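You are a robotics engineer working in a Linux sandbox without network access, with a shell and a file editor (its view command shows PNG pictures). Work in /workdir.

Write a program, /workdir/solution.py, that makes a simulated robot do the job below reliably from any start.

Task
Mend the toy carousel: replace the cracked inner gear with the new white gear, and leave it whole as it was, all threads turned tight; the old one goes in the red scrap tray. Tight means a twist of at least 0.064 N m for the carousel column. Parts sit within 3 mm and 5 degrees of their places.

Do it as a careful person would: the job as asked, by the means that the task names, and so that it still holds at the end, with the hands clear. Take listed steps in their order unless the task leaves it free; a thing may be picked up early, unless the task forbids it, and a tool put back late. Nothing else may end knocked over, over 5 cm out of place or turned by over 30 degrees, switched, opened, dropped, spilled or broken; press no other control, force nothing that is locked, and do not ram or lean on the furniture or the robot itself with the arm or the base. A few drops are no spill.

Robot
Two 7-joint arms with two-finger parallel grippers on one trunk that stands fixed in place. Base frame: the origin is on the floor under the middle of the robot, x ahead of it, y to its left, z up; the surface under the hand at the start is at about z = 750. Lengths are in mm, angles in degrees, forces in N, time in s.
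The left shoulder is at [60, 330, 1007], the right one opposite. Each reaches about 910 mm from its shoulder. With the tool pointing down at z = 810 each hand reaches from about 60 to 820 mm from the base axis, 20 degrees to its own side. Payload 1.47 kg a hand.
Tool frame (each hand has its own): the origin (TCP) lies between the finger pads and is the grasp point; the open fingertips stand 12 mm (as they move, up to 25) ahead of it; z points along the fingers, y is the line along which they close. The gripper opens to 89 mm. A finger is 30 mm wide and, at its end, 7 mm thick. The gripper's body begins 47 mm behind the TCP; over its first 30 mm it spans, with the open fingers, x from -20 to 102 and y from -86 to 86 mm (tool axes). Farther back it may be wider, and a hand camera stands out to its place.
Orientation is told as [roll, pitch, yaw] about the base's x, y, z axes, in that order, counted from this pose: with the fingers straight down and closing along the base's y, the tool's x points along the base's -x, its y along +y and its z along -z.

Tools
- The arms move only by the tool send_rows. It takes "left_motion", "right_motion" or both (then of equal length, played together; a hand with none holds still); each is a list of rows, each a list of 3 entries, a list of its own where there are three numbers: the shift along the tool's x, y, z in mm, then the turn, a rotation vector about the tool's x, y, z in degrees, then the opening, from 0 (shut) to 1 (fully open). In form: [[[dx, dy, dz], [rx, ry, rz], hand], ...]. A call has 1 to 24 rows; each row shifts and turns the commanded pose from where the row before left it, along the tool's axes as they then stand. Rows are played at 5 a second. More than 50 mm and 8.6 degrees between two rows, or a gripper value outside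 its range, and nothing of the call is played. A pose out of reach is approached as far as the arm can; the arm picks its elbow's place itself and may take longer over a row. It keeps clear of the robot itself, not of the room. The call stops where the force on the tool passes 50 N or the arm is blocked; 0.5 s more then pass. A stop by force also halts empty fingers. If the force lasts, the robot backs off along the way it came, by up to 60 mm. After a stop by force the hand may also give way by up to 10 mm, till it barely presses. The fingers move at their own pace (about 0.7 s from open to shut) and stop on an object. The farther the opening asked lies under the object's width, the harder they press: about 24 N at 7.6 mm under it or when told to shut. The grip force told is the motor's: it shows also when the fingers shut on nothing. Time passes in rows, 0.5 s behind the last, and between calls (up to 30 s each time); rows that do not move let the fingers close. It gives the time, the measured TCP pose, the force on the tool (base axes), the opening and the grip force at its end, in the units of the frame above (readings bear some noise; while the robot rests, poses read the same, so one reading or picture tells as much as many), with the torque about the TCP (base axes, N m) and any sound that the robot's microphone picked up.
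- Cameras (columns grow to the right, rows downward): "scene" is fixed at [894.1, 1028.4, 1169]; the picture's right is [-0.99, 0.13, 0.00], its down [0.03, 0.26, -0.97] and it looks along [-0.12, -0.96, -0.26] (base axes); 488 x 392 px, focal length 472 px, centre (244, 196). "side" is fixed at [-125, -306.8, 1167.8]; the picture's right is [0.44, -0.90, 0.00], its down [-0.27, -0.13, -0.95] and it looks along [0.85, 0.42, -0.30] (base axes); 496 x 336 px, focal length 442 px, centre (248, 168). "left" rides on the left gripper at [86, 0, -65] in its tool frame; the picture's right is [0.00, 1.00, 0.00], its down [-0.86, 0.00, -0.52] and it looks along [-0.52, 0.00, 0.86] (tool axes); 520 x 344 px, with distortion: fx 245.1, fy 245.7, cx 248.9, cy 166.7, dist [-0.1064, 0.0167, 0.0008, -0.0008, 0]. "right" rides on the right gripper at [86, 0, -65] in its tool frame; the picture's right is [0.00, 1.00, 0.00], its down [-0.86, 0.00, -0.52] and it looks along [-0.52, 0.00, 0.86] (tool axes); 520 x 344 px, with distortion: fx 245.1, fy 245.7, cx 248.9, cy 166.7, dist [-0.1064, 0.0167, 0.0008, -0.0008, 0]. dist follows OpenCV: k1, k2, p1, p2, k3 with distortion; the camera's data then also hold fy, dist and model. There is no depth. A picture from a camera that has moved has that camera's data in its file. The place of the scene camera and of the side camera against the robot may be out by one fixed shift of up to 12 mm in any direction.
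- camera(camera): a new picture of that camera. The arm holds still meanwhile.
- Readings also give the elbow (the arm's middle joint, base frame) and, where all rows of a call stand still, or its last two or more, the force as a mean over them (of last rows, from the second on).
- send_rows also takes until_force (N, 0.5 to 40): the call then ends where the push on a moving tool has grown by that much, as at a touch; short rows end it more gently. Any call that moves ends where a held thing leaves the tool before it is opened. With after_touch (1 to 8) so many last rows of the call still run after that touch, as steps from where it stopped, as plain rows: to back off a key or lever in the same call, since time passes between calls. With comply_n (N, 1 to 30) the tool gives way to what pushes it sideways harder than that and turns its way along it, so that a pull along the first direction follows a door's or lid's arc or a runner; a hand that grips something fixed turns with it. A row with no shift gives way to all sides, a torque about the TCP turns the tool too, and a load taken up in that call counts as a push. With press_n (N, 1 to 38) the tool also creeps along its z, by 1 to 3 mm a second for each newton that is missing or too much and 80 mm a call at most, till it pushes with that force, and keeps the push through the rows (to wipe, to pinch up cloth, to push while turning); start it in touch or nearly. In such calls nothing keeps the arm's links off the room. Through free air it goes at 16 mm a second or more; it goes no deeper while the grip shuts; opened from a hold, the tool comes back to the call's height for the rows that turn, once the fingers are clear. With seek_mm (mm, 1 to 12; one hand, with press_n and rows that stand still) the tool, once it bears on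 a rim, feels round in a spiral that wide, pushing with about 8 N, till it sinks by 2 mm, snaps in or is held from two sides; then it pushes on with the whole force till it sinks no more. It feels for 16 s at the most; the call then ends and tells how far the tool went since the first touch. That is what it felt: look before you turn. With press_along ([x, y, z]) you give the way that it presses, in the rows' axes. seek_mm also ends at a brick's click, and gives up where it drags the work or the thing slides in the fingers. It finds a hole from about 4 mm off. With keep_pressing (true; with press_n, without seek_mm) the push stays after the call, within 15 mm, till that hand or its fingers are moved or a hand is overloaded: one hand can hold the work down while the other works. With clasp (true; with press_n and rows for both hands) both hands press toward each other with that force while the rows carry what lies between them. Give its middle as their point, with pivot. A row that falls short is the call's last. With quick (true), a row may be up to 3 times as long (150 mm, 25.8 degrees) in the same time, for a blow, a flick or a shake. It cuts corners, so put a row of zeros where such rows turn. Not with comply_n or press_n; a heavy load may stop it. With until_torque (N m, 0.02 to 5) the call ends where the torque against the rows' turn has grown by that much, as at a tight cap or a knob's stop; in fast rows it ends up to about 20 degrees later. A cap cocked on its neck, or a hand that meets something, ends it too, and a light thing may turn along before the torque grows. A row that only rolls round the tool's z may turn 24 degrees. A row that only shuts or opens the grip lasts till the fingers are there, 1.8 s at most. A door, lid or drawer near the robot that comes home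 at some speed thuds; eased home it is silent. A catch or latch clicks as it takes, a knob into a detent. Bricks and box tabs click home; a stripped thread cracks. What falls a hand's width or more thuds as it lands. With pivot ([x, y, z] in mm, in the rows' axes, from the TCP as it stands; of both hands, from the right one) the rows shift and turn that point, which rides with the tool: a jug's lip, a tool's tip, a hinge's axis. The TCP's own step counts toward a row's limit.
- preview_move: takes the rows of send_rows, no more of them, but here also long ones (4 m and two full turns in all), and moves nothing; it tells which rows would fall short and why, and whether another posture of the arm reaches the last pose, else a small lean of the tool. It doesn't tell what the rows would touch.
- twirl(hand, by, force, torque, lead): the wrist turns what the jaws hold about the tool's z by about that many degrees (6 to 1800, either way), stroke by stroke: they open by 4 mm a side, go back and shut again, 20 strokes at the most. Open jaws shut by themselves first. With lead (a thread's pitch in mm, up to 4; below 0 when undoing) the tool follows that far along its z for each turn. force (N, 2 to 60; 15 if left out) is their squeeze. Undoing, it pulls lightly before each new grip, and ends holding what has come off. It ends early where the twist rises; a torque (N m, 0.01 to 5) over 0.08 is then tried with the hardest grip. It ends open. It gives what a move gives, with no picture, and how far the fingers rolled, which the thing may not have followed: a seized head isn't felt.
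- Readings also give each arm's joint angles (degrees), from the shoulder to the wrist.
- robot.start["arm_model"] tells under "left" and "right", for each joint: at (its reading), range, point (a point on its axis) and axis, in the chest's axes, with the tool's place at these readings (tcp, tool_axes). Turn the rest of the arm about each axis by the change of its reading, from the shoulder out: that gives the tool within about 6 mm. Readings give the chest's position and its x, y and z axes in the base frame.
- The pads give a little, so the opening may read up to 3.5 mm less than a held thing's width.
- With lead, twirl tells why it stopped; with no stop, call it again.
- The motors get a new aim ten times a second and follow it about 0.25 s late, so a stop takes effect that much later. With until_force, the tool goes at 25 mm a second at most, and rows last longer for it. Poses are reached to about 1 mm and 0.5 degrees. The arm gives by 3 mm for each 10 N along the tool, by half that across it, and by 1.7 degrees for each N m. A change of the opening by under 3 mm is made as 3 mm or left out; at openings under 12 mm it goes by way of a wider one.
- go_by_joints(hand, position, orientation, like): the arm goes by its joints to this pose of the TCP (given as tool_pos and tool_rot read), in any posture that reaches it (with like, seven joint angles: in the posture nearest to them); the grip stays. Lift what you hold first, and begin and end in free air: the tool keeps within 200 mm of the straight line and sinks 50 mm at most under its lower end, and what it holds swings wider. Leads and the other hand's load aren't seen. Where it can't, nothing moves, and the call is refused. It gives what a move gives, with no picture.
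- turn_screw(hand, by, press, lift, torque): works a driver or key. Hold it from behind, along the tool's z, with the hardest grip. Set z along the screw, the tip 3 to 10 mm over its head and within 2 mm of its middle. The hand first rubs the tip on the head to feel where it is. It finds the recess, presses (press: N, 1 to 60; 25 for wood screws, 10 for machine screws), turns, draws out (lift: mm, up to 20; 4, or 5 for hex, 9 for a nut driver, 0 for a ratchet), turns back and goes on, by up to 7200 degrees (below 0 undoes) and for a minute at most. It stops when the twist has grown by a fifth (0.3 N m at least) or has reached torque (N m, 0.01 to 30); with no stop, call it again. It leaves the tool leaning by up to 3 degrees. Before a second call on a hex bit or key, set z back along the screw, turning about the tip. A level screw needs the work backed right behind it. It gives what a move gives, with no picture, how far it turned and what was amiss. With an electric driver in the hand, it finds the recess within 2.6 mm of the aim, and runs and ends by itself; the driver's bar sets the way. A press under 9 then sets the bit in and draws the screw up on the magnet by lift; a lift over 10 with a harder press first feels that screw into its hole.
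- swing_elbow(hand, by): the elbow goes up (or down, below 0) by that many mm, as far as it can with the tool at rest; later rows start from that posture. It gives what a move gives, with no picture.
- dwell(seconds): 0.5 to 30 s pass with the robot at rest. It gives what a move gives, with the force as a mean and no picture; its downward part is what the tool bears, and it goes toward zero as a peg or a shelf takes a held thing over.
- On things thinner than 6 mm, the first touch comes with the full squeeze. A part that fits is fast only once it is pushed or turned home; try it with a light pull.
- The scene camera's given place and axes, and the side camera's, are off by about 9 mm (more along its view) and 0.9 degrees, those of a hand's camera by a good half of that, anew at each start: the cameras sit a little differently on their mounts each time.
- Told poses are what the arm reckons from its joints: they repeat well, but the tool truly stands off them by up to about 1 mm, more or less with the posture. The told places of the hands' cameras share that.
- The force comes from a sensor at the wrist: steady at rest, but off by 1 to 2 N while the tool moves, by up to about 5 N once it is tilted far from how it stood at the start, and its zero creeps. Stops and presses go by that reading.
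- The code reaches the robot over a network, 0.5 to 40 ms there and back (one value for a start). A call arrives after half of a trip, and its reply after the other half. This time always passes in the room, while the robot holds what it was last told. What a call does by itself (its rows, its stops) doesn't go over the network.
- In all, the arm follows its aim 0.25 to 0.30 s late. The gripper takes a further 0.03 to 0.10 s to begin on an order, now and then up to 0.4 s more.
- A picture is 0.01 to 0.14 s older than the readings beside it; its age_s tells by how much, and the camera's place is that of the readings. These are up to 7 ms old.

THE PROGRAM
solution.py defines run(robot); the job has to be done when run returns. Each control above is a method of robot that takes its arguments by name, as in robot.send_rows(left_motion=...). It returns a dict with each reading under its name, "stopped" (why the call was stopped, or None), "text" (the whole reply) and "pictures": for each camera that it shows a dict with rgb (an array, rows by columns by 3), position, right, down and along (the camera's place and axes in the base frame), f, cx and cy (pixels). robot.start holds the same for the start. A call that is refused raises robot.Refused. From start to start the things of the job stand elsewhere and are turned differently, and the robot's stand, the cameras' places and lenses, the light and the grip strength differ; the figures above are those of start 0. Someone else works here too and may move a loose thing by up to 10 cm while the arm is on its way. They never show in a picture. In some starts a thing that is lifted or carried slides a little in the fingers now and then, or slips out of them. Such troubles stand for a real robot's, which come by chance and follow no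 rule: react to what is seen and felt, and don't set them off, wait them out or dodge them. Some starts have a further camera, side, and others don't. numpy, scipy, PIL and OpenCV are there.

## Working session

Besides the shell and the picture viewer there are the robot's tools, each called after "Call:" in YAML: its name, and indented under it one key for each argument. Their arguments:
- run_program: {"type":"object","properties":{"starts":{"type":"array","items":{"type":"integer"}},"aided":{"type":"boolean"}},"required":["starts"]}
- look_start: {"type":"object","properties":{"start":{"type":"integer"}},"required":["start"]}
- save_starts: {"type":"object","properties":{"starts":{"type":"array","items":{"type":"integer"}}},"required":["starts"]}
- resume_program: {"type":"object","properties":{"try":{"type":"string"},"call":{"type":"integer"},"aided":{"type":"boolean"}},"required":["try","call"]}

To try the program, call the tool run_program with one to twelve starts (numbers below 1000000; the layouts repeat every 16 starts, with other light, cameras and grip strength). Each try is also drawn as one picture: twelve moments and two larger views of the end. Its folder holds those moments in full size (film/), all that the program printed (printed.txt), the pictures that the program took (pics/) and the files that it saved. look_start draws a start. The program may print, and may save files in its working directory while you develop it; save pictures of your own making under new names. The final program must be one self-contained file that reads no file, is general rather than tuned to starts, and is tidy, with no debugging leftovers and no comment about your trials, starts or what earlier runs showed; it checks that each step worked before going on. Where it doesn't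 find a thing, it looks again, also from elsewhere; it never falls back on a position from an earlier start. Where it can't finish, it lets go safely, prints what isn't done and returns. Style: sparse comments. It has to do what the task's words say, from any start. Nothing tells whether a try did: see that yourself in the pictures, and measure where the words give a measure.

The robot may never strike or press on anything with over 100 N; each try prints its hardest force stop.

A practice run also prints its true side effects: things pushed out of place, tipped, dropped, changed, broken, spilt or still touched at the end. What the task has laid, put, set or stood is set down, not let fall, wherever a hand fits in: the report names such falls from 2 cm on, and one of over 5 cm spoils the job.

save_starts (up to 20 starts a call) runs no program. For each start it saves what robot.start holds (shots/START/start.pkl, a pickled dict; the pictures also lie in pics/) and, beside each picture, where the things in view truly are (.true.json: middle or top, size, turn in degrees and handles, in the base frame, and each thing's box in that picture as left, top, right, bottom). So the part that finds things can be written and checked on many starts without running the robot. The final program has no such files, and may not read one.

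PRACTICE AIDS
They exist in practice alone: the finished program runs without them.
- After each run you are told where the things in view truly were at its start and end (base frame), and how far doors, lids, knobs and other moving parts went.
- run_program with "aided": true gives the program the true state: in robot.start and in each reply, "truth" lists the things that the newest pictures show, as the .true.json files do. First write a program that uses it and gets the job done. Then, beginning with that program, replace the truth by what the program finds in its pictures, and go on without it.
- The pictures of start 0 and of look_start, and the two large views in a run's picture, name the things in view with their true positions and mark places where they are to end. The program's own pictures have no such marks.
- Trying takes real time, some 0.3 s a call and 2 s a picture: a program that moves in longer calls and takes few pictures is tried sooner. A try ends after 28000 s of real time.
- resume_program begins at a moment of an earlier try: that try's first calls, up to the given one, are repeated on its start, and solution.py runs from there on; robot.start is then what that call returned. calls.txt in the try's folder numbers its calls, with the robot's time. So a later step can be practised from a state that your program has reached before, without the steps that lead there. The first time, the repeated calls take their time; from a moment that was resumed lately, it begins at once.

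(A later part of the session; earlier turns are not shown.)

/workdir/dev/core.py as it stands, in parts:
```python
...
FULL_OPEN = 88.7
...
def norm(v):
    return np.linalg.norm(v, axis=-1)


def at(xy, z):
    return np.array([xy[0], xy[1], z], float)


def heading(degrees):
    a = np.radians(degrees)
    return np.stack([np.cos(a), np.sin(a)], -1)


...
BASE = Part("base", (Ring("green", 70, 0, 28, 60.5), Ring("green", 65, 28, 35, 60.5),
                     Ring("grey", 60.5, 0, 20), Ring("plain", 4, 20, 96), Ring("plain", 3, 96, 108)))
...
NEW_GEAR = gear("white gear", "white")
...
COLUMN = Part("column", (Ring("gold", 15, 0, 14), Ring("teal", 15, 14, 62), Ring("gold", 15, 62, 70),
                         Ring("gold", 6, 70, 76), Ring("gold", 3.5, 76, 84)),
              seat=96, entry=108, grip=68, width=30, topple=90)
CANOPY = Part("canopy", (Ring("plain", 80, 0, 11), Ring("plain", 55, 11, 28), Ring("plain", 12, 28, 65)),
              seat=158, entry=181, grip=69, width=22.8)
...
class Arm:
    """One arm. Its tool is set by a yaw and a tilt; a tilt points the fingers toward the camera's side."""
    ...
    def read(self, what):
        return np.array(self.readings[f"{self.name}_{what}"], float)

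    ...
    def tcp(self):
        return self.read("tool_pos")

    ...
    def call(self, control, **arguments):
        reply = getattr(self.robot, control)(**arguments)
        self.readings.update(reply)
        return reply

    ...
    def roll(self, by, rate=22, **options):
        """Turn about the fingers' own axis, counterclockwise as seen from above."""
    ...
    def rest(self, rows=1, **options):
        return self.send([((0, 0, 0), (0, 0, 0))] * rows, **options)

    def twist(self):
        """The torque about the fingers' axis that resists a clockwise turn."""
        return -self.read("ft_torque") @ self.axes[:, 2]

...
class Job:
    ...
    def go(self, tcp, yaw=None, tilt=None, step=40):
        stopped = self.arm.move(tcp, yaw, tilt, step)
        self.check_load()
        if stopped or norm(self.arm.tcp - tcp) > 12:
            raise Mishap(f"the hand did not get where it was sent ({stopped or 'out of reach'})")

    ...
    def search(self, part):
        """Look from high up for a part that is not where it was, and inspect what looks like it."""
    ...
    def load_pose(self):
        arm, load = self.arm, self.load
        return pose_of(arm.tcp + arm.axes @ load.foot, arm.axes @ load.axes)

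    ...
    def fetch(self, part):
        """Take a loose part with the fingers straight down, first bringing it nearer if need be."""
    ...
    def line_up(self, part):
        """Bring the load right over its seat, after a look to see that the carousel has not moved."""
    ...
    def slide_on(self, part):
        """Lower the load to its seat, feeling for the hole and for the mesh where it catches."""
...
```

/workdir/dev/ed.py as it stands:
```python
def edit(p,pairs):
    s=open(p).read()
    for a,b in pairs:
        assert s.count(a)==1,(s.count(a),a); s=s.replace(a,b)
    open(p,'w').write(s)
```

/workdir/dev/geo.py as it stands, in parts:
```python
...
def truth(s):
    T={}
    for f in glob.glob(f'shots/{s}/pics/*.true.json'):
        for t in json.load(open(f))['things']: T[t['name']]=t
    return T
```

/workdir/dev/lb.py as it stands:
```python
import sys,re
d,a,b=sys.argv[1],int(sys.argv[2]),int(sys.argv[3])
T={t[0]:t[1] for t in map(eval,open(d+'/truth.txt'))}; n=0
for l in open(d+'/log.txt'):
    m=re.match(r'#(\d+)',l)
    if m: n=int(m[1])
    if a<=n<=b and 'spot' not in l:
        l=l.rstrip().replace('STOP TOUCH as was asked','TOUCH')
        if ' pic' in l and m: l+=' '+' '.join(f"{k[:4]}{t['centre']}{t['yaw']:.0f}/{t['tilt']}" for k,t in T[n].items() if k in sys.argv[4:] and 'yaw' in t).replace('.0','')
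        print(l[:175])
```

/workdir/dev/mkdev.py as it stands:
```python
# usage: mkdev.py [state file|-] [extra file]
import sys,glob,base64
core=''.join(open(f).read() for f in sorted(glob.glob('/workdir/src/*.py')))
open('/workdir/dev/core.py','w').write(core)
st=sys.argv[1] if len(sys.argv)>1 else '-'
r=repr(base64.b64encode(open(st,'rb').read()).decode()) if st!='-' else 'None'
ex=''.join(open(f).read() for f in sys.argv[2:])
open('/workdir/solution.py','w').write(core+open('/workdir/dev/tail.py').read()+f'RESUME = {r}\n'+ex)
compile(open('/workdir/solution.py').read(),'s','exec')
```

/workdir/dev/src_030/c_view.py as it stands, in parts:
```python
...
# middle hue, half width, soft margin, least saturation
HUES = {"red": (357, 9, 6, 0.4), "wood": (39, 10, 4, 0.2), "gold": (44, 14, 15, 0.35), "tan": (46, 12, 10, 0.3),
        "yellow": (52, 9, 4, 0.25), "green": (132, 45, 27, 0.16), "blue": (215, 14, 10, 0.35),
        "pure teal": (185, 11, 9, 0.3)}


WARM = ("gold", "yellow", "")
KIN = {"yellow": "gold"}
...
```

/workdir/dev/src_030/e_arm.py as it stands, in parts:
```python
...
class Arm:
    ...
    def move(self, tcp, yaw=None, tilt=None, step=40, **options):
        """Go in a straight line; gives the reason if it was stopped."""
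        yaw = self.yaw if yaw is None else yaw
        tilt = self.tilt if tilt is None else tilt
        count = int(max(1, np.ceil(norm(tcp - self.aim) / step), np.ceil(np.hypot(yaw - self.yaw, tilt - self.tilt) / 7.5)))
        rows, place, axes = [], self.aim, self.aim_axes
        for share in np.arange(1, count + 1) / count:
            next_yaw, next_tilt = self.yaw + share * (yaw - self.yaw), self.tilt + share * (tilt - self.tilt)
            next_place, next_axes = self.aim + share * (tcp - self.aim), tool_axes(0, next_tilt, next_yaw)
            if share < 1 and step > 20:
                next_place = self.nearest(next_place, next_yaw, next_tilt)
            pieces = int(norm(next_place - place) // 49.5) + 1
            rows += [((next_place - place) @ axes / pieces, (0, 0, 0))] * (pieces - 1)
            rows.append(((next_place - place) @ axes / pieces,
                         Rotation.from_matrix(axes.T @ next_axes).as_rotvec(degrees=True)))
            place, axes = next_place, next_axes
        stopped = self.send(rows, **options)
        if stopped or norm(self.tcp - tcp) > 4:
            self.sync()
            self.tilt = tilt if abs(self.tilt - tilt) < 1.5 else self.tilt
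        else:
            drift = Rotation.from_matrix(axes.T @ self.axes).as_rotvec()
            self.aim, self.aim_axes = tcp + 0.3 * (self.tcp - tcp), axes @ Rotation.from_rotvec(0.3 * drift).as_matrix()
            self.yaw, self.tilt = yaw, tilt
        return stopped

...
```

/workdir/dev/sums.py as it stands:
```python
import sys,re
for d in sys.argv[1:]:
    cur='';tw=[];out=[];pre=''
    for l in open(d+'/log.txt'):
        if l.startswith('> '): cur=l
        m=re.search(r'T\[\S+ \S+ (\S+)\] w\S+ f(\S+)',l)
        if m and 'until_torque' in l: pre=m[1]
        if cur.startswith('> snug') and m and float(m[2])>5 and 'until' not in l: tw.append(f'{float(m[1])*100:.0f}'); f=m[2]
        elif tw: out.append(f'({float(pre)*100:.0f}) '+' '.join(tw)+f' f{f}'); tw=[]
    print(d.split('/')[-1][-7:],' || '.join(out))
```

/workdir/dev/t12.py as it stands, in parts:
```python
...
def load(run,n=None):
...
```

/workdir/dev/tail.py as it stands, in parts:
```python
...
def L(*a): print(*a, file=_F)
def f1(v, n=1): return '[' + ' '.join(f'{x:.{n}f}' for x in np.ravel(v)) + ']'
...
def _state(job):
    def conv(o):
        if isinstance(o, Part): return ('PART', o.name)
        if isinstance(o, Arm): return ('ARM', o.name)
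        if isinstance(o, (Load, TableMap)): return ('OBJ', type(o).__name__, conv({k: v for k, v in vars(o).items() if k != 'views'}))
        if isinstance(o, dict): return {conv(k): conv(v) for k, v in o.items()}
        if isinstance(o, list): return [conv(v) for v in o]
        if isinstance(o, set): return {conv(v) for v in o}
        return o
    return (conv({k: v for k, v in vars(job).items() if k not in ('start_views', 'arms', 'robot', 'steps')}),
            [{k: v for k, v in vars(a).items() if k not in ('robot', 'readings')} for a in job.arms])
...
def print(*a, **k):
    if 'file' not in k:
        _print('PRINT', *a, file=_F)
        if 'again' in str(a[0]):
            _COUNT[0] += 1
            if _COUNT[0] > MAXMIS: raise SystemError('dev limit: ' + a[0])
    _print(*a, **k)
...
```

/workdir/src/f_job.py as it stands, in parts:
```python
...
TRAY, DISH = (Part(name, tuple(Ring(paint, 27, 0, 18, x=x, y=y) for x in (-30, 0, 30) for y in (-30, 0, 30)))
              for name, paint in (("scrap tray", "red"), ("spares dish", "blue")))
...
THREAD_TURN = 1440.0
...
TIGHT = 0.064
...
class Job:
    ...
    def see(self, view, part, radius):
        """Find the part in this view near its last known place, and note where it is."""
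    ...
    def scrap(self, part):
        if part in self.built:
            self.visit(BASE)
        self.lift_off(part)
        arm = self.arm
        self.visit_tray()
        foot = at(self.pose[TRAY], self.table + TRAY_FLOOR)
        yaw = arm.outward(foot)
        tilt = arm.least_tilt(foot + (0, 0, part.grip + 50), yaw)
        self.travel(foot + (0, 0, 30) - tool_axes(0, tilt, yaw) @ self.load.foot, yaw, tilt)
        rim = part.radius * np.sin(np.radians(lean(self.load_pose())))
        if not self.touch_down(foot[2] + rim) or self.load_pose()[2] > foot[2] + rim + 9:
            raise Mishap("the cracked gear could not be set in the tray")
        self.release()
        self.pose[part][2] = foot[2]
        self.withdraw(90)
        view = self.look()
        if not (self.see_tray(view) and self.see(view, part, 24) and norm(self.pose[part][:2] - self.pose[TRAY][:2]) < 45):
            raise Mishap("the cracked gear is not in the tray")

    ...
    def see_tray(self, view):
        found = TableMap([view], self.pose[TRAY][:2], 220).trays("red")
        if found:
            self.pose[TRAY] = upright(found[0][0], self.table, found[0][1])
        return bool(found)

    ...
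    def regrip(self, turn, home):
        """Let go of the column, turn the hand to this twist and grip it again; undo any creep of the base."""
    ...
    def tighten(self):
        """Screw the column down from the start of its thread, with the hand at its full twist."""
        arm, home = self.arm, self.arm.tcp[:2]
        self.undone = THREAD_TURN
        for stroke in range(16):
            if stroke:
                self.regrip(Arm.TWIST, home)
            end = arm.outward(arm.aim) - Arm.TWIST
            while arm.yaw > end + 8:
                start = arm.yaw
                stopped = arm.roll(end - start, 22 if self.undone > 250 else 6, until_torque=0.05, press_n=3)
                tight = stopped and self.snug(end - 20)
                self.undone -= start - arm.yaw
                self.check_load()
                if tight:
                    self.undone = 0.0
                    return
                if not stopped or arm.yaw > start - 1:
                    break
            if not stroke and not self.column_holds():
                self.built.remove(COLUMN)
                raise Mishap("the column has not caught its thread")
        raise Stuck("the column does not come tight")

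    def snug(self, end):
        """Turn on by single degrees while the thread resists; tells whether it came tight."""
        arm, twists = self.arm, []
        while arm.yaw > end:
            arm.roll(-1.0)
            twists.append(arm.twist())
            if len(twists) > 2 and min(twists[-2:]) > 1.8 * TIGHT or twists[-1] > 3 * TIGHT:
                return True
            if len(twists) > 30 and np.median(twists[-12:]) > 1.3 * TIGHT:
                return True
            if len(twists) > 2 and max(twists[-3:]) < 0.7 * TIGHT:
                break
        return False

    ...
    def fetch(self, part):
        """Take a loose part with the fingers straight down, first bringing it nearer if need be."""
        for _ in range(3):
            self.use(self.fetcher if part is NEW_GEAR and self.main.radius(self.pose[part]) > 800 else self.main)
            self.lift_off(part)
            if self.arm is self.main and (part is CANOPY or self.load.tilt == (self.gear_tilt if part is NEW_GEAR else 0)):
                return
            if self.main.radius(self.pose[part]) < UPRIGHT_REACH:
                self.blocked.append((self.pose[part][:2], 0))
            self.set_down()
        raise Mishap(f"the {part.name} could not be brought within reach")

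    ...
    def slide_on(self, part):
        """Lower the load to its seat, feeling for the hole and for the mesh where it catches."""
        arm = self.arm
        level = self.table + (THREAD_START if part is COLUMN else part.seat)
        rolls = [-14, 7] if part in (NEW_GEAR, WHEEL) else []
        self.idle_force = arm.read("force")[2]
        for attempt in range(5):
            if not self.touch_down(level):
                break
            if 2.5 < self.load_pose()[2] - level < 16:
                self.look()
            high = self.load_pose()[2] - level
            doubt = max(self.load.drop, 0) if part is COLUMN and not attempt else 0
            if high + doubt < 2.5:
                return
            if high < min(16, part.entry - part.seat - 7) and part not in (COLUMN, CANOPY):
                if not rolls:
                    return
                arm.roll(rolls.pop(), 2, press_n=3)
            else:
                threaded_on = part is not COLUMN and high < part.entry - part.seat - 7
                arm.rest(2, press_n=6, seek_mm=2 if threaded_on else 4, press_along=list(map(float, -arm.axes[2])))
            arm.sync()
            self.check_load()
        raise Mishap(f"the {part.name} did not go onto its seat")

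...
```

```bash
cd /workdir && cat > dev/sumo.py <<'E'
import sys,re,numpy as np
for d in sys.argv[1:]:
    on=False;op=[];cur='';tw=[];seqs=[]
    for l in open(d+'/log.txt'):
        if l.startswith('> tighten'): on=True
        if l.startswith('=== fit canopy'): on=False
        if l.startswith('> '): cur=l
        m=re.search(r'T\[\S+ \S+ (\S+)\] w\S+ f(\S+)',l)
        if on and m and float(m[2])<1 and cur.startswith('> regrip'): op.append(float(m[1]))
        if cur.startswith('> snug') and m and float(m[2])>5 and 'until' not in l: tw.append(float(m[1]))
        elif tw: seqs.append(tw); tw=[]
    if not seqs: continue
    s=np.array(seqs[-1]); hard=s[-1]>.17
    k=next((i for i in range(4,len(s)+1) if s[i-4:i].mean()>.1-1e-9),None)
    print(d.split('/')[-1].replace('start',''),f'off {np.mean(op)*100:.1f} n{len(s)} {"HARD" if hard else ""} stop@{k}',end=' | ')
E
python dev/sumo.py runs/030_* runs/029_* runs/022_* runs/021_*
```

```text
030_16 off -0.3 n17 HARD stop@13 | 030_18 off -1.2 n20 HARD stop@16 | 030_19 off -1.3 n19 HARD stop@14 | 030_23 off 1.0 n15  stop@10 | 030_25 off 0.4 n15  stop@12 | 030_27 off 1.1 n14  stop@10 | 030_29 off -2.0 n7 HARD stop@4 | 030_31 off -0.6 n16 HARD stop@9 | 030_37 off -1.1 n21 HARD stop@20 | 030_42 off -0.5 n17 HARD stop@6 | 029_63 off 0.6 n12  stop@11 | 029_70 off -1.5 n21 HARD stop@14 | 022_39 off 1.5 n14  stop@9 | 022_49 off 0.7 n19  stop@13 | 022_50 off 0.1 n15  stop@14 | 022_53 off 1.2 n11  stop@7 | 022_55 off 0.6 n15  stop@12 | 022_58 off 2.1 n9  stop@7 | 022_60 off -0.2 n18 HARD stop@12 | 022_61 off -0.6 n22 HARD stop@14 | 022_62 off 0.5 n12  stop@8 | 022_63 off 1.0 n21  stop@12 | 022_68 off 0.3 n18  stop@11 | 021_26 off -0.4 n20  stop@12 | 021_32 off 0.7 n21 HARD stop@12 | 021_35 off 0.7 n17  stop@10 | 021_36 off -1.3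 n22 HARD stop@16 | 021_38 off 0.5 n14  stop@13 | 021_40 off -0.3 n14  stop@11 | 021_41 off 1.8 n13  stop@6 | 021_43 off 1.6 n11  stop@5 | 021_44 off -1.0 n21 HARD stop@13 | 
```

```bash
cd /workdir && PYTHONPATH=dev python - <<'E'
from ed import edit
edit('src/f_job.py',[
("""        arm, home = self.arm, self.arm.tcp[:2]
        self.undone = THREAD_TURN
        for stroke in range(16):
            if stroke:
                self.regrip(Arm.TWIST, home)
""","""        arm, home, idle_twists = self.arm, self.arm.tcp[:2], []
        self.undone = THREAD_TURN
        for stroke in range(16):
            if stroke:
                self.regrip(Arm.TWIST, home)
            idle_twists.append(arm.twist())
"""),
("self.snug(end - 20)","self.snug(end - 20, np.clip(np.median(idle_twists), -0.02, 0.04))"),
("""    def snug(self, end):""","""    def snug(self, end, idle_twist):"""),
("""            twists.append(arm.twist())
            if len(twists) > 2 and min(twists[-2:]) > 1.8 * TIGHT or twists[-1] > 3 * TIGHT:
""","""            twists.append(arm.twist() - idle_twist)
            if len(twists) > 3 and np.mean(twists[-4:]) > 1.6 * TIGHT or twists[-1] > 2.5 * TIGHT:
"""),
("for attempt in range(5):\n            if not self.touch_down","for attempt in range(6):\n            if not self.touch_down"),
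("""                arm.roll(rolls.pop(), 2, press_n=3)
            else:
""","""                arm.roll(rolls.pop(), 2, press_n=3)
            elif part is COLUMN and not attempt and high > 2.5:
                arm.rest(8, press_n=8)
                arm.rest(4, press_n=1)
            else:
"""),
])
E
python dev/mkdev.py runs/030_start18/state_412.bin; grep -n "def slide_on" -A32 src/f_job.py
```

```text
755:    def slide_on(self, part):
756-        """Lower the load to its seat, feeling for the hole and for the mesh where it catches."""
757-        arm = self.arm
758-        level = self.table + (THREAD_START if part is COLUMN else part.seat)
759-        rolls = [-14, 7] if part in (NEW_GEAR, WHEEL) else []
760-        self.idle_force = arm.read("force")[2]
761-        for attempt in range(6):
762-            if not self.touch_down(level):
763-                break
764-            if 2.5 < self.load_pose()[2] - level < 16:
765-                self.look()
766-            high = self.load_pose()[2] - level
767-            doubt = max(self.load.drop, 0) if part is COLUMN and not attempt else 0
768-            if high + doubt < 2.5:
769-                return
770-            if high < min(16, part.entry - part.seat - 7) and part not in (COLUMN, CANOPY):
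771-                if not rolls:
772-                    return
773-                arm.roll(rolls.pop(), 2, press_n=3)
774-            elif part is COLUMN and not attempt and high > 2.5:
775-                arm.rest(8, press_n=8)
776-                arm.rest(4, press_n=1)
777-            else:
778-                threaded_on = part is not COLUMN and high < part.entry - part.seat - 7
779-                arm.rest(2, press_n=6, seek_mm=2 if threaded_on else 4, press_along=list(map(float, -arm.axes[2])))
780-            arm.sync()
781-            self.check_load()
782-        raise Mishap(f"the {part.name} did not go onto its seat")
783-
784-    def fit(self, part):
785-        self.fetch(part)
786-        self.line_up(part)
787-        self.slide_on(part)
```

Call:
resume_program:
  try: "030_start18"
  call: 412
  aided: true

```text
start 18: the program ran to its end; ended at 525 s after 0 calls; force stops 0; side effects: none; picture: runs/031_start18/film.png
truly, at the start (base frame, mm): carousel base middle [656.0, 107.0, 804.0], turned -131.0 degrees; white gear middle [874.0, 251.0, 766.0], turned -107.0 degrees; carousel cover middle [656.0, 107.0, 799.0], turned -131.0 degrees; horse platform middle [656.0, 107.0, 855.0], turned -131.0 degrees; striped canopy middle [656.0, 107.0, 941.0], turned -131.0 degrees; carousel column middle [656.0, 107.0, 888.0], turned -131.0 degrees; scrap tray top [608.0, -82.0, 754.0], turned -143.0 degrees
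truly, at the end (base frame, mm): carousel base middle [655.0, 105.0, 804.0], turned -130.0 degrees; white gear middle [632.0, 77.0, 782.0], turned -47.0 degrees; carousel cover middle [654.0, 105.0, 799.0], turned -129.0 degrees; horse platform middle [655.0, 106.0, 855.0], turned -113.0 degrees; striped canopy middle [488.0, 35.0, 782.0], turned -148.0 degrees; carousel column middle [752.0, 178.0, 792.0], turned -6.0 degrees; cracked inner gear middle [607.0, -83.0, 766.0], turned 144.0 degrees; scrap tray top [608.0, -82.0, 754.0], turned -143.0 degrees; red scrap tray middle [608.0, -82.0, 759.0], turned -143.0 degrees; plush flower middle [844.0, -64.0, 768.0]; blue spares dish middle [874.0, 251.0, 759.0], turned -107.0 degrees; artificial plant middle [931.0, 36.0, 781.0], turned -174.0 degrees; striped plush pig middle [907.0, -131.0, 776.0]; remote control middle [933.0, -184.0, 761.0], turned 179.0 degrees; plush puppy middle [1040.0, -77.0, 768.0]
truly, parts that move: drive stick turns from 0 (shut) to 25 (open) degrees: -0 at the start, -0 to -0 on the way, -0 at the end; front wheels turns from 0 (shut) to 360 (open) degrees: 0 at the start, 0 to 0 on the way, 0 at the end; rear wheels turns from 0 (shut) to 360 (open) degrees: 0 at the start, 0 to 0 on the way, 0 at the end
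             ~~~~~~~~~~~~~^^^^^^^^^^^^^^^^^^^^^^^^^^^
AttributeError: Can't get local object '_init2.<locals>.<lambda>'
```

```bash
cd /workdir && sed -i "s/('start_views', 'arms', 'robot', 'steps')/('start_views', 'arms', 'robot', 'steps', 'survey')/" dev/tail.py && python dev/mkdev.py runs/030_start18/state_412.bin
```

```text
(no output)
```

Call:
resume_program:
  try: "030_start18"
  call: 412
  aided: true

```text
start 18: the program ran to its end; ended at 678 s after 124 calls; force stops 0; side effects: none; picture: runs/032_start18/film.png
truly, at the start (base frame, mm): carousel base middle [656.0, 107.0, 804.0], turned -131.0 degrees; white gear middle [874.0, 251.0, 766.0], turned -107.0 degrees; carousel cover middle [656.0, 107.0, 799.0], turned -131.0 degrees; horse platform middle [656.0, 107.0, 855.0], turned -131.0 degrees; striped canopy middle [656.0, 107.0, 941.0], turned -131.0 degrees; carousel column middle [656.0, 107.0, 888.0], turned -131.0 degrees; scrap tray top [608.0, -82.0, 754.0], turned -143.0 degrees
truly, at the end (base frame, mm): carousel base middle [657.0, 105.0, 804.0], turned -131.0 degrees; carousel cover middle [656.0, 105.0, 799.0], turned -131.0 degrees; horse platform middle [657.0, 105.0, 855.0], turned -114.0 degrees; striped canopy middle [657.0, 105.0, 941.0], turned -131.0 degrees; carousel column middle [657.0, 105.0, 889.0], turned 53.0 degrees; cracked inner gear middle [607.0, -83.0, 766.0], turned 144.0 degrees; scrap tray top [608.0, -82.0, 754.0], turned -143.0 degrees
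truly, parts that move: drive stick turns from 0 (shut) to 25 (open) degrees: -0 at the start, -0 to -0 on the way, -0 at the end
```

```bash
cd /workdir && python dev/lb.py runs/032_start18 435 446 base column | cut -c1-140; python dev/sums.py runs/032_start18
```

```text
#435 t556 l1  p[655.3 105.3 917.8] r[0.1 0.2 49.3] F[-0.1 0.9 0.6] T[-0.020 -0.100 -0.010] w29.7 f28.2
#436 t556 l1  p[655.3 105.2 917.8] r[0.1 0.1 49.4] F[-0.8 2.4 -1.2] T[-0.040 -0.090 -0.010] w29.7 f28.4
#437 t557 l1  p[655.2 104.7 918.0] r[0.2 0.0 49.4] F[-0.1 2.0 -5.9] T[0.050 -0.130 0.020] w29.7 f28.0
#438 t558 l1  p[654.8 104.7 918.0] r[0.0 0.0 49.3] F[-0.5 0.5 -5.7] T[-0.050 0.120 -0.020] w29.7 f27.8
> regrip
#439 t560 l1  p[655.3 104.9 917.9] r[0.0 0.1 49.3] F[-0.7 0.2 -0.2] T[-0.030 -0.110 0.000] w47.5 f0.1
#440 t562 l10  p[654.7 104.9 919.2] r[0.4 -0.1 -90.2] F[-0.7 0.2 0.1] T[-0.030 -0.100 0.000] w47.5 f0.0
#441 t563 l1  p[654.6 104.6 919.4] r[0.4 -0.1 -90.5] F[-0.7 0.1 0.2] T[-0.020 -0.110 0.000] w47.5 f0.0
#442 pic left base[655, 105, 804]-130/0 colu[655, 105, 892]-169/0
   see column True [655.4 104.4 849.9 -19.8] moved 0.7 ERR [0.4 -0.6] true [655.0, 105.0, 892.0] yaw -169.0 tilt 0
#443 t564 l1  p[655.8 104.4 919.4] r[-0.1 -0.2 -90.6] F[-0.6 0.1 -0.1] T[-0.030 -0.090 0.000] w47.5 f0.1
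#444 t565 l1  p[655.9 104.3 919.4] r[-0.2 0.3 -91.1] F[-0.7 0.0 -0.1] T[-0.010 -0.110 0.000] w47.5 f0.1
#445 t566 l1  p[654.7 104.4 919.2] r[-0.1 -0.2 -90.6] F[-0.6 0.0 0.1] T[0.000 -0.090 -0.010] w47.5 f0.1
#446 t567 l1  p[655.2 104.5 919.1] r[0.3 -0.2 -90.6] F[0.5 -0.3 0.0] T[-0.040 -0.180 0.000] w29.3 f28.1
start18 (-5) 5 4 6 5 5 7 6 7 7 7 8 11 8 11 f27.5
```

```bash
cd /workdir && cat > dev/x_p.py <<'E'
def EXPERIMENT(robot):
    job = Job(robot)
    job.fetch(COLUMN)
    for k, off in enumerate((1.0, 1.3, 1.6, 1.3, 1.9, 2.5, 1.5, 3.2)):
        L('=== case', off)
        job.line_up(COLUMN)
        job.go(job.arm.aim + at(off * heading(100 * k), 0))
        job.slide_on(COLUMN)
        L('DONE', f1(job.load_pose()))
        job.go(job.arm.aim + (0, 0, 25), step=8)
E
python dev/mkdev.py runs/030_start18/state_412.bin dev/x_p.py
```

```text
(no output)
```

Call:
resume_program:
  try: "030_start18"
  call: 412
  aided: true

```text
start 18: the program ran to its end; ended at 721 s after 172 calls; force stops 0; side effects: carousel column is still touched; picture: runs/033_start18/film.png
truly, at the start (base frame, mm): carousel base middle [656.0, 107.0, 804.0], turned -131.0 degrees; white gear middle [874.0, 251.0, 766.0], turned -107.0 degrees; carousel cover middle [656.0, 107.0, 799.0], turned -131.0 degrees; horse platform middle [656.0, 107.0, 855.0], turned -131.0 degrees; striped canopy middle [656.0, 107.0, 941.0], turned -131.0 degrees; carousel column middle [656.0, 107.0, 888.0], turned -131.0 degrees; scrap tray top [608.0, -82.0, 754.0], turned -143.0 degrees
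truly, at the end (base frame, mm): carousel base middle [638.0, 109.0, 804.0], turned -128.0 degrees; carousel cover middle [638.0, 110.0, 799.0], turned -128.0 degrees; horse platform middle [638.0, 110.0, 855.0], turned -113.0 degrees; striped canopy middle [488.0, 35.0, 782.0], turned -148.0 degrees; carousel column middle [640.0, 109.0, 918.0], turned 53.0 degrees; cracked inner gear middle [607.0, -83.0, 766.0], turned 144.0 degrees; scrap tray top [608.0, -82.0, 754.0], turned -143.0 degrees; red scrap tray middle [608.0, -82.0, 759.0], turned -143.0 degrees; plush flower middle [844.0, -64.0, 768.0]; blue spares dish middle [874.0, 251.0, 759.0], turned -107.0 degrees; artificial plant middle [931.0, 36.0, 781.0], turned -174.0 degrees; striped plush pig middle [907.0, -131.0, 776.0]; drive stick middle [889.0, -188.0, 787.0], turned to -0.0 degrees (shut 0.0, open 25.0)
truly, parts that move: drive stick turns from 0 (shut) to 25 (open) degrees: -0 at the start, -0 to -0 on the way, -0 at the end
```

```bash
cd /workdir && python dev/lb.py runs/033_start18 420 600 base | grep -E "===|press_n|until_force|DONE|pic" | sed 's/TOUCH.*/TOUCH/; s/ r\[[^]]*\]//; s/ T\[[^]]*\]//; s/ w29.*f2[0-9.]*//' | cut -c1-100 | head -90
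```

```text
#421 pic left base[655, 105, 804]-130/0
=== case 1.0
#429 pic left base[655, 105, 804]-130/0
#435 t549 l8 until_force=3 p[656.5 104.7 926.1] F[-0.8 0.1 0.3] TOUCH
#436 t550 l5 until_force=3 p[656.2 105.5 926.0] F[-0.8 0.3 -0.2] TOUCH
#438 pic left base[655, 105, 804]-130/0
#439 t554 l8 press_n=8 p[656.6 105.4 925.9] F[-3.0 0.8 7.1]
#440 t555 l4 press_n=1 p[656.5 105.3 926.0] F[-0.5 0.1 0.5]
#441 t556 l5 until_force=3 p[656.4 105.6 926.0] F[-0.4 0.1 0.4] TOUCH
#443 pic left base[655, 105, 804]-130/0
#444 t560 l2 press_n=6 seek_mm=4 p[655.3 103.5 918.0] F[-0.9 -0.5 -0.3] STOP it sank and bears again
#445 t561 l2 until_force=3 p[655.2 103.5 918.0] F[-0.4 -0.2 0.0] TOUCH
DONE [655.0 103.4 849.8 -160.0 -0.1 0.2]
=== case 1.3
#451 pic left base[653, 106, 804]-129/0
#457 t571 l8 until_force=3 p[652.5 107.0 926.2] F[-0.6 0.2 -0.1] TOUCH
#458 t572 l5 until_force=3 p[652.5 107.1 926.2] F[-0.6 0.1 0.2] TOUCH
#460 pic left base[653, 106, 804]-129/0
#461 t576 l8 press_n=8 p[652.8 107.0 926.1] F[-3.1 0.9 6.9]
#462 t577 l4 press_n=1 p[652.8 107.0 926.2] F[-0.6 0.1 0.3]
#463 t578 l5 until_force=3 p[652.7 107.1 926.2] F[-0.6 0.2 0.0] TOUCH
#465 pic left base[653, 106, 804]-129/0
#466 t585 l2 press_n=6 seek_mm=4 p[652.9 104.9 917.9] F[-0.5 0.3 0.2] STOP it sank and bears again, 
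#467 t586 l2 until_force=3 p[652.8 104.9 917.9] F[-0.1 0.0 0.1] TOUCH
DONE [652.7 104.9 849.7 -159.6 0.0 0.1]
=== case 1.6
#473 pic left base[654, 107, 804]-129/0
#479 t596 l8 until_force=3 p[651.7 105.0 925.8] F[-0.1 0.3 0.2] TOUCH
#480 t598 l5 until_force=3 p[651.8 104.8 925.8] F[-0.9 0.0 0.6] TOUCH
#482 pic left base[654, 107, 804]-129/0
#483 t601 l8 press_n=8 p[651.9 104.7 925.8] F[-3.1 0.8 7.0]
#484 t602 l4 press_n=1 p[651.9 104.7 925.8] F[-0.3 0.1 0.4]
#485 t603 l5 until_force=3 p[651.9 104.7 925.8] F[-0.1 0.1 0.2] TOUCH
#487 pic left base[654, 107, 804]-129/0
#488 t609 l2 press_n=6 seek_mm=4 p[653.6 105.1 918.1] F[-0.5 -0.5 0.5] STOP it sank and bears again,
#489 t610 l2 until_force=3 p[653.6 105.1 918.1] F[-0.7 -0.3 0.4] TOUCH
DONE [653.5 104.6 849.9 -159.9 -0.4 0.1]
=== case 1.3
#495 pic left base[651, 108, 804]-129/0
#501 t622 l8 until_force=3 p[650.6 106.3 918.0] F[0.2 0.9 -0.3] TOUCH
DONE [650.6 106.2 849.8 -159.4 -0.1 0.0]
=== case 1.9
#507 pic left base[647, 107, 804]-128/0
#513 t633 l8 until_force=3 p[648.9 106.4 925.9] F[-0.3 0.0 0.2] TOUCH
#514 t634 l5 until_force=3 p[648.9 106.4 925.9] F[-0.4 0.1 0.2] TOUCH
#516 pic left base[647, 107, 804]-128/0
#517 t638 l8 press_n=8 p[649.1 106.4 925.9] F[-3.4 0.8 8.3]
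#518 t639 l4 press_n=1 p[647.5 106.0 925.4] F[-0.8 -0.3 -0.2]
#519 t640 l5 until_force=3 p[648.0 105.8 925.4] F[-1.0 -0.4 -0.1] TOUCH
#521 pic left base[647, 107, 804]-128/0
#522 t644 l2 press_n=6 seek_mm=4 p[647.1 105.8 918.0] F[-1.2 -0.6 0.1] STOP it sank and bears again,
#523 t645 l2 until_force=3 p[647.1 105.8 918.0] F[-0.7 -0.5 0.0] TOUCH
DONE [647.1 105.7 849.8 -159.9 -0.1 0.0]
=== case 2.5
#529 pic left base[644, 108, 804]-128/0
#532 t654 l8 until_force=3 p[642.1 108.8 926.3] F[-0.6 0.2 0.2] TOUCH
#533 t655 l5 until_force=3 p[642.1 109.1 926.2] F[-0.6 0.2 0.2] TOUCH
#535 pic left base[644, 108, 804]-128/0
#536 t658 l8 press_n=8 p[642.0 109.1 926.2] F[-1.9 0.9 7.7]
#537 t660 l4 press_n=1 p[641.1 109.1 926.2] F[0.3 0.2 0.3]
#538 t661 l5 until_force=3 p[641.0 109.2 926.2] F[0.0 0.2 0.1] TOUCH
#540 pic left base[644, 108, 804]-128/0
#541 t669 l2 press_n=6 seek_mm=4 p[644.0 106.6 917.9] F[-0.7 0.8 0.6] STOP it sank and bears again, 
#542 t670 l2 until_force=3 p[644.0 106.6 917.9] F[-0.5 0.5 0.1] TOUCH
DONE [644.1 106.7 849.7 -159.9 0.1 -0.1]
=== case 1.5
#548 pic left base[644, 108, 804]-128/0
#551 t679 l8 until_force=3 p[642.1 105.7 925.9] F[-0.4 0.3 0.0] TOUCH
#552 t680 l5 until_force=3 p[642.4 106.0 925.9] F[-0.5 0.1 -0.2] TOUCH
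#554 pic left base[644, 108, 804]-128/0
#555 t684 l8 press_n=8 p[642.4 106.0 925.9] F[-1.6 0.7 6.9]
#556 t685 l4 press_n=1 p[642.1 106.0 925.9] F[-0.6 -0.1 0.5]
#557 t686 l5 until_force=3 p[642.2 105.9 925.9] F[-0.5 0.2 0.2] TOUCH
#559 pic left base[644, 108, 804]-128/0
#560 t692 l2 press_n=6 seek_mm=4 p[643.7 106.9 917.9] F[-0.9 0.0 0.4] STOP it sank and bears again, 
#561 t693 l2 until_force=3 p[643.7 106.9 917.9] F[-0.5 -0.1 0.3] TOUCH
DONE [643.8 106.8 849.7 -160.1 -0.1 -0.1]
=== case 3.2
#567 pic left base[640, 109, 804]-128/0
#573 t705 l8 until_force=3 p[643.5 107.3 925.9] F[-0.5 0.4 0.2] TOUCH
#574 t706 l5 until_force=3 p[643.3 107.2 925.9] F[-0.2 0.2 0.0] TOUCH
#576 pic left base[640, 109, 804]-128/0
#577 t709 l8 press_n=8 p[643.5 107.2 925.9] F[-2.9 1.0 6.9]
#578 t710 l4 press_n=1 p[643.4 107.1 925.9] F[-0.4 0.1 0.4]
#579 t711 l5 until_force=3 p[643.4 107.2 925.9] F[-0.5 0.1 0.1] TOUCH
#581 pic left base[640, 109, 804]-128/0
#582 t718 l2 press_n=6 seek_mm=4 p[639.8 108.1 917.9] F[-0.3 -0.6 0.2] STOP it sank and bears again,
#583 t719 l2 until_force=3 p[639.8 108.1 917.9] F[-0.4 -0.1 0.3] TOUCH
DONE [639.9 107.2 849.7 -160.0 -0.7 -0.1]
```

```bash
cd /workdir && PYTHONPATH=dev python - <<'E'
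from ed import edit
edit('src/f_job.py',[
("""            elif part is COLUMN and not attempt and high > 2.5:
                arm.rest(8, press_n=8)
                arm.rest(4, press_n=1)
""",""),
("arm, home, idle_twists = self.arm, self.arm.tcp[:2], []","arm, home, idle_twists = self.arm, self.pose[BASE][:2].copy(), []"),
])
E
python dev/mkdev.py; awk 'length>120{print FILENAME": "FNR": "length}' src/*.py; python - <<'E'
import ast,re,collections
src=open('/workdir/dev/core.py').read(); t=ast.parse(src)
names=collections.Counter(re.findall(r'[A-Za-z_]\w*',src))
defs=set()
for n in ast.walk(t):
    if isinstance(n,(ast.FunctionDef,ast.ClassDef)): defs.add(n.name)
    if isinstance(n,ast.Name) and isinstance(n.ctx,ast.Store): defs.add(n.id)
    if isinstance(n,ast.Attribute) and isinstance(n.ctx,ast.Store): defs.add(n.attr)
    if isinstance(n,ast.arg): defs.add(n.arg)
print('once:',[d for d in defs if names[d]<2])
for f in ast.walk(t):
    if isinstance(f,ast.FunctionDef):
        st={n.id for n in ast.walk(f) if isinstance(n,ast.Name) and isinstance(n.ctx,ast.Store)}|{a.arg for a in f.args.args}
        ld={n.id for n in ast.walk(f) if isinstance(n,ast.Name) and isinstance(n.ctx,ast.Load)}
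        u=st-ld-{'_','self'}
        if u: print(f.name,u)
attrs={n.attr for n in ast.walk(t) if isinstance(n,ast.Attribute) and isinstance(n.ctx,ast.Store)}-{n.attr for n in ast.walk(t) if isinstance(n,ast.Attribute) and isinstance(n.ctx,ast.Load)}
print('attrs never read',attrs)
for h in ('red','wood','gold','tan','yellow','green','blue','pure teal'): print(h,src.count(f'"{h}"'),end='; ')
E
```

```text
src/e_arm.py: 89: 124
src/f_job.py: 610: 123
src/f_job.py: 714: 123
once: ['run']
bare {'count'}
attrs never read set()
red 8; wood 1; gold 10; tan 3; yellow 4; green 4; blue 7; pure teal 2; 
```

```bash
cd /workdir && PYTHONPATH=dev python - <<'E'
from ed import edit
edit('src/c_view.py',[("""HUES = {"red": (357, 9, 6, 0.4), "wood": (39, 10, 4, 0.2), "gold": (44, 14, 15, 0.35), "tan": (46, 12, 10, 0.3),
        "yellow": (52, 9, 4, 0.25), "green": (132, 45, 27, 0.16), "blue": (215, 14, 10, 0.35),
        "pure teal": (185, 11, 9, 0.3)}


WARM""","""HUES = {"red": (357, 9, 6, 0.4), "gold": (44, 14, 15, 0.35), "tan": (46, 12, 10, 0.3), "yellow": (52, 9, 4, 0.25),
        "green": (132, 45, 27, 0.16), "blue": (215, 14, 10, 0.35), "pure teal": (185, 11, 9, 0.3)}
WARM""")])
edit('src/e_arm.py',[("""        count = int(max(1, np.ceil(norm(tcp - self.aim) / step), np.ceil(np.hypot(yaw - self.yaw, tilt - self.tilt) / 7.5)))
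""","""        count = int(np.ceil(max(1, norm(tcp - self.aim) / step, np.hypot(yaw - self.yaw, tilt - self.tilt) / 7.5)))
""")])
edit('src/f_job.py',[("""        if not (self.see_tray(view) and self.see(view, part, 24) and norm(self.pose[part][:2] - self.pose[TRAY][:2]) < 45):
""","""        seen = self.see_tray(view) and self.see(view, part, 24)
        if not seen or norm(self.pose[part][:2] - self.pose[TRAY][:2]) > 45:
"""),
("""            if self.arm is self.main and (part is CANOPY or self.load.tilt == (self.gear_tilt if part is NEW_GEAR else 0)):
""","""            fitting_tilt = self.gear_tilt if part is NEW_GEAR else 0
            if self.arm is self.main and (part is CANOPY or self.load.tilt == fitting_tilt):
""")])
E
python dev/mkdev.py; for r in 29 31 37; do echo == $r; n=$(grep -n "PRINT" runs/030_start$r/log.txt | head -1 | cut -d: -f1); sed -n "$((n-7)),$((n+22))p" runs/030_start$r/log.txt | grep -v "spot\|matches" | sed 's/ T\[[^]]*\]//' | cut -c1-150; done
```

```text
== 29
#323 t390 l1  p[560.5 282.8 804.5] r[0.1 0.0 155.0] F[0.4 0.7 0.2] w61.9 f0.1  
#324 t391 l1  p[561.2 284.2 804.3] r[0.1 -0.1 154.5] F[-0.1 0.6 0.4] w61.9 f0.0  
#325 t392 l1  p[561.4 282.7 804.7] r[-0.2 0.4 155.1] F[0.0 0.6 0.2] w61.9 f0.0  
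#326 t393 l1  p[561.3 282.7 804.8] r[-0.3 0.3 154.6] F[-0.2 1.0 0.4] w40.7 f27.8  
#327 t394 l3  p[561.0 282.5 829.7] r[-0.3 -0.3 154.6] F[-0.1 0.8 -1.2] w40.7 f27.2  
> line_up cover
#328 t395 l3  p[561.2 282.2 937.2] r[-0.2 0.2 154.6] F[0.0 0.9 0.1] w30.0 f0.0 STOP the held thing left the tool; the commanded pose is now the measur
PRINT the cover slipped out of the fingers; trying again
> back_off
#329 t397 l1  p[561.4 282.2 937.3] r[-0.2 0.2 154.6] F[0.3 0.5 -0.1] w48.1 f0.0  
#330 t397 l1  p[561.1 282.8 961.3] r[-0.2 0.2 154.6] F[0.1 0.9 0.5] w48.1 f0.0  
#331 t398 l1  p[560.8 282.4 987.0] r[-0.2 0.2 154.6] F[-0.2 -0.3 0.2] w48.1 f0.1  
> recover cover
> search cover
#332 t400 l5  p[561.4 282.2 1149.5] r[0.3 0.3 154.6] F[0.1 0.3 0.1] w48.1 f0.1  
#333 t403 l5  p[522.0 287.1 1150.5] r[0.0 30.9 174.4] F[-0.2 0.2 0.1] w48.1 f0.1  
#334 t404 l1  p[522.0 287.0 1150.4] r[0.0 30.9 174.4] F[0.0 0.4 0.1] w48.1 f0.0  
#335 pic left
> inspect cover
#336 t407 l7  p[555.4 277.1 880.3] r[0.0 0.1 173.9] F[0.2 -0.3 0.2] w48.1 f0.1  
#337 t408 l1  p[555.6 278.1 880.3] r[0.0 0.2 173.9] F[0.1 0.5 0.6] w48.1 f0.1  
#338 pic left
   see cover True [554.7 277.9 749.9 17.8] moved 0.3 ERR [-0.3 -0.1] true [555.0, 278.0, 771.0] yaw -131.0 tilt 0
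> fetch cover
> grasp cover
> hover cover
#339 t410 l1  p[554.8 278.0 854.3] r[0.0 0.2 173.9] F[0.3 0.2 0.1] w61.9 f0.0  
#340 t410 l1  p[554.8 278.0 854.4] r[0.0 0.2 173.9] F[0.2 0.3 0.1] w61.9 f0.1  
== 31
#211 t250 l11 until_force=4 p[467.1 378.2 826.8] r[-0.3 -0.2 166.6] F[0.5 0.4 0.5] w41.2 f0.1  
#212 t251 l1  p[467.0 378.1 826.7] r[-0.3 -0.2 166.6] F[0.2 0.1 0.4] w41.2 f0.0  
#213 pic left
   see drive wheel True [467.2 378.2 768.2 -22.8] moved 0.1 ERR [-0.8 0.2] true [468.0, 378.0, 797.0] yaw -113.0 tilt 0
#214 t253 l1  p[467.3 378.0 826.7] r[-0.2 0.0 166.8] F[0.3 0.2 0.3] w21.5 f27.7  
#215 t255 l9  p[466.4 378.1 901.3] r[-0.3 0.1 166.8] F[0.4 -0.2 -0.2] w8.7 f0.1 STOP the held thing left the tool; the commanded pose is now the measu
PRINT the drive wheel slipped out of the fingers; trying again
> back_off
#216 t256 l1  p[466.4 378.1 901.3] r[-0.3 0.1 166.8] F[0.6 -0.1 0.0] w26.7 f0.0  
#217 t256 l1  p[466.4 378.2 927.2] r[0.1 0.2 166.8] F[-0.1 0.2 0.2] w26.7 f0.1  
#218 t257 l1  p[465.8 378.4 951.7] r[0.1 0.1 166.8] F[0.1 -0.1 -0.1] w26.7 f0.0  
> recover drive wheel
#219 t258 l3  p[467.4 378.1 951.8] r[0.1 0.1 -173.1] F[0.3 -0.1 0.0] w26.7 f0.1  
#220 t259 l1  p[467.4 378.2 951.8] r[0.1 0.1 -173.2] F[0.1 -0.3 0.1] w26.7 f0.0  
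#221 pic left
   height_over -2.3 score 0.74
> grasp drive wheel
> hover drive wheel
#222 t261 l3  p[467.3 378.0 891.1] r[0.1 -0.4 166.5] F[0.0 0.0 0.0] w41.5 f0.1  
#223 t262 l1  p[466.7 378.3 876.8] r[-0.1 0.1 166.6] F[-0.3 -0.3 0.1] w41.5 f0.0  
#224 t263 l1  p[467.4 378.5 876.9] r[-0.1 0.2 166.6] F[0.0 -0.5 0.1] w41.5 f0.1  
#225 pic left
   see drive wheel True [467.4 378.6 768.3 -22.7] moved 0.5 ERR [-0.6 -0.4] true [468.0, 379.0, 797.0] yaw -117.0 tilt 0
#226 t264 l1  p[467.4 378.5 876.9] r[-0.1 0.2 166.6] F[0.1 -0.4 -0.1] w41.5 f0.1  
#227 t266 l11 until_force=4 p[467.4 378.9 826.4] r[-0.1 0.1 167.1] F[0.2 0.0 0.2] w41.5 f0.1  
#228 t267 l1  p[467.4 378.9 826.4] r[-0.1 0.1 167.1] F[0.1 -0.3 0.0] w41.5 f0.2  
#229 pic left
== 37
   see canopy True [591.5 -209.0 749.6 -8.0] moved 0.4 ERR [-0.5 -0.0] true [592.0, -209.0, 782.0] yaw -158.0 tilt 0
#479 t599 l1  p[590.1 -207.6 821.5] r[0.0 9.7 134.3] F[0.4 -0.3 0.1] w42.5 f0.1  
#480 t600 l1  p[590.1 -207.8 821.6] r[-0.4 9.7 134.3] F[0.2 0.0 0.4] w22.9 f27.6  
#481 t601 l3  p[590.0 -208.2 846.5] r[-0.2 9.6 134.3] F[0.2 -0.5 -1.1] w22.9 f27.6  
> line_up canopy
#482 t603 l5  p[565.7 -183.7 981.6] r[-0.2 9.8 134.3] F[-0.1 -0.9 -0.2] w10.3 f0.1 STOP the held thing left the tool; the commanded pose is now the me
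PRINT the canopy slipped out of the fingers; trying again
> back_off
#483 t604 l1  p[565.8 -183.8 981.9] r[-0.2 9.9 134.3] F[0.2 -0.4 0.2] w28.4 f0.1  
#484 t604 l1  p[565.6 -183.7 1006.7] r[-0.2 9.9 134.3] F[-0.4 -0.1 0.0] w28.4 f0.0  
#485 t605 l1  p[556.3 -173.4 1031.0] r[-0.3 9.8 134.3] F[0.3 -0.2 0.0] w28.4 f0.2  
> recover canopy
> search canopy
#486 t607 l4  p[510.2 -126.4 1148.7] r[0.3 9.7 134.5] F[0.4 0.4 -0.5] w28.4 f0.1  
#487 t608 l3  p[480.7 -97.2 1150.1] r[0.0 31.1 134.7] F[-0.1 -0.4 0.4] w28.4 f0.1  
#488 t609 l1  p[481.0 -97.3 1150.1] r[0.0 31.1 134.7] F[0.3 -0.3 0.3] w28.4 f0.1  
#489 pic left
> inspect canopy
#490 t611 l7  p[578.3 -196.2 883.7] r[-0.2 10.3 134.4] F[0.3 -0.7 1.7] w28.4 f0.0  
#491 t612 l1  p[577.7 -195.8 880.9] r[-0.2 10.1 134.4] F[0.4 -0.7 0.3] w28.4 f0.0  
#492 pic left
   see canopy True [577.6 -196.3 749.8 -8.2] moved 0.6 ERR [-0.4 -0.3] true [578.0, -196.0, 782.0] yaw -158.0 tilt 0
> fetch canopy
> grasp canopy
> hover canopy
#493 t614 l1  p[575.7 -194.8 870.7] r[-0.2 10.1 134.4] F[0.5 -0.1 0.0] w42.5 f0.0  
#494 t614 l1  p[575.7 -194.8 870.8] r[-0.2 10.1 134.4] F[0.6 -0.1 0.1] w42.5 f0.1  
```

```bash
cd /workdir && cat > dev/x_drop.py <<'E'
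MAXMIS = 30
DROP_P = {'canopy': .35, 'column': .5, 'platform': .35, 'cover': .25, 'drive wheel': .4, 'cracked gear': .6, 'white gear': .6}
_D = {'left': None, 'done': set(), 'rng': None}
_close = Job.close_on
def _close2(self, part, yaw, tilt):
    _close(self, part, yaw, tilt)
    if _D['rng'] is None: _D['rng'] = np.random.default_rng(int(abs(self.pose[BASE][0] * 1000 + self.pose[BASE][1] * 77)))
    key = (len(self.steps), part.name)
    if key not in _D['done']:
        _D['done'].add(key)
        _D['plan'] = _D['rng'].uniform(45, 120) if _D['rng'].random() < DROP_P[part.name] else None
    _D['left'] = _D['plan']
Job.close_on = _close2
_send = Arm.send
def _send2(self, rows, **options):
    job = SPY.job
    if _D['left'] is None or not job.load or options or job.load.part in job.built and job.steps[0][0] == 'fit': return _send(self, rows, **options)
    path = np.cumsum([norm(np.array(r[0], float)) for r in rows])
    if path[-1] < _D['left']:
        _D['left'] -= path[-1]; return _send(self, rows, **options)
    i = int(np.argmax(path >= _D['left'])) + 1
    L(f'DROP {job.steps[0][0]} {job.load.part.name} after {_D["plan"]:.0f}')
    _D['left'] = _D['plan'] = None
    rows = (list(rows) + [((0, 0, 0), (0, 0, 0))])[:i + 1]
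    out = [[list(map(float, s)), list(map(float, t)), float((self.asked if k < i else job.load.part.width + 7) / FULL_OPEN)] for k, (s, t) in enumerate(rows)]
    self.call('send_rows', **{f'{self.name}_motion': out[-24:]})
    return 'the held thing left the tool'
Arm.send = _send2
E
cat > dev/sumd.py <<'E'
import sys,re,numpy as np
for d in sys.argv[1:]:
    T={t[0]:t[1] for t in map(eval,open(d+'/truth.txt'))}; out=[]; want=None; base=None; step=''
    for l in open(d+'/log.txt'):
        if l.startswith('DROP'):
            w=l.split(); want=re.search(r'DROP (?:take off|fit|scrap) (.*) after',l)[1]; out.append(f'\n   @{step} {w[1][:3]}:{want[:8]}/{w[-1]}')
        if l.startswith('==='): step=l.split()[-1]
        m=re.match(r'#(\d+) pic',l)
        if m:
            t=T[int(m[1])]; base=t.get('base',base)
            if want in t:
                p=t[want]; out.append(f"#{m[1]} r{np.hypot(*np.subtract(p['centre'],base['centre'])[:2]):.0f} z{p['centre'][2]:.0f} t{p['tilt']}"); want=None
        if l.startswith('PRINT') and 'slipped' not in l and 'Not done' not in l: out.append('"'+l[6:].strip().replace('; trying again','')[:60]+'"')
        if 'Error' in l: out.append(l.strip()[:90])
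    print(d.split('/')[-1],*out)
E
python dev/mkdev.py - dev/x_drop.py
```

```text
(no output)
```

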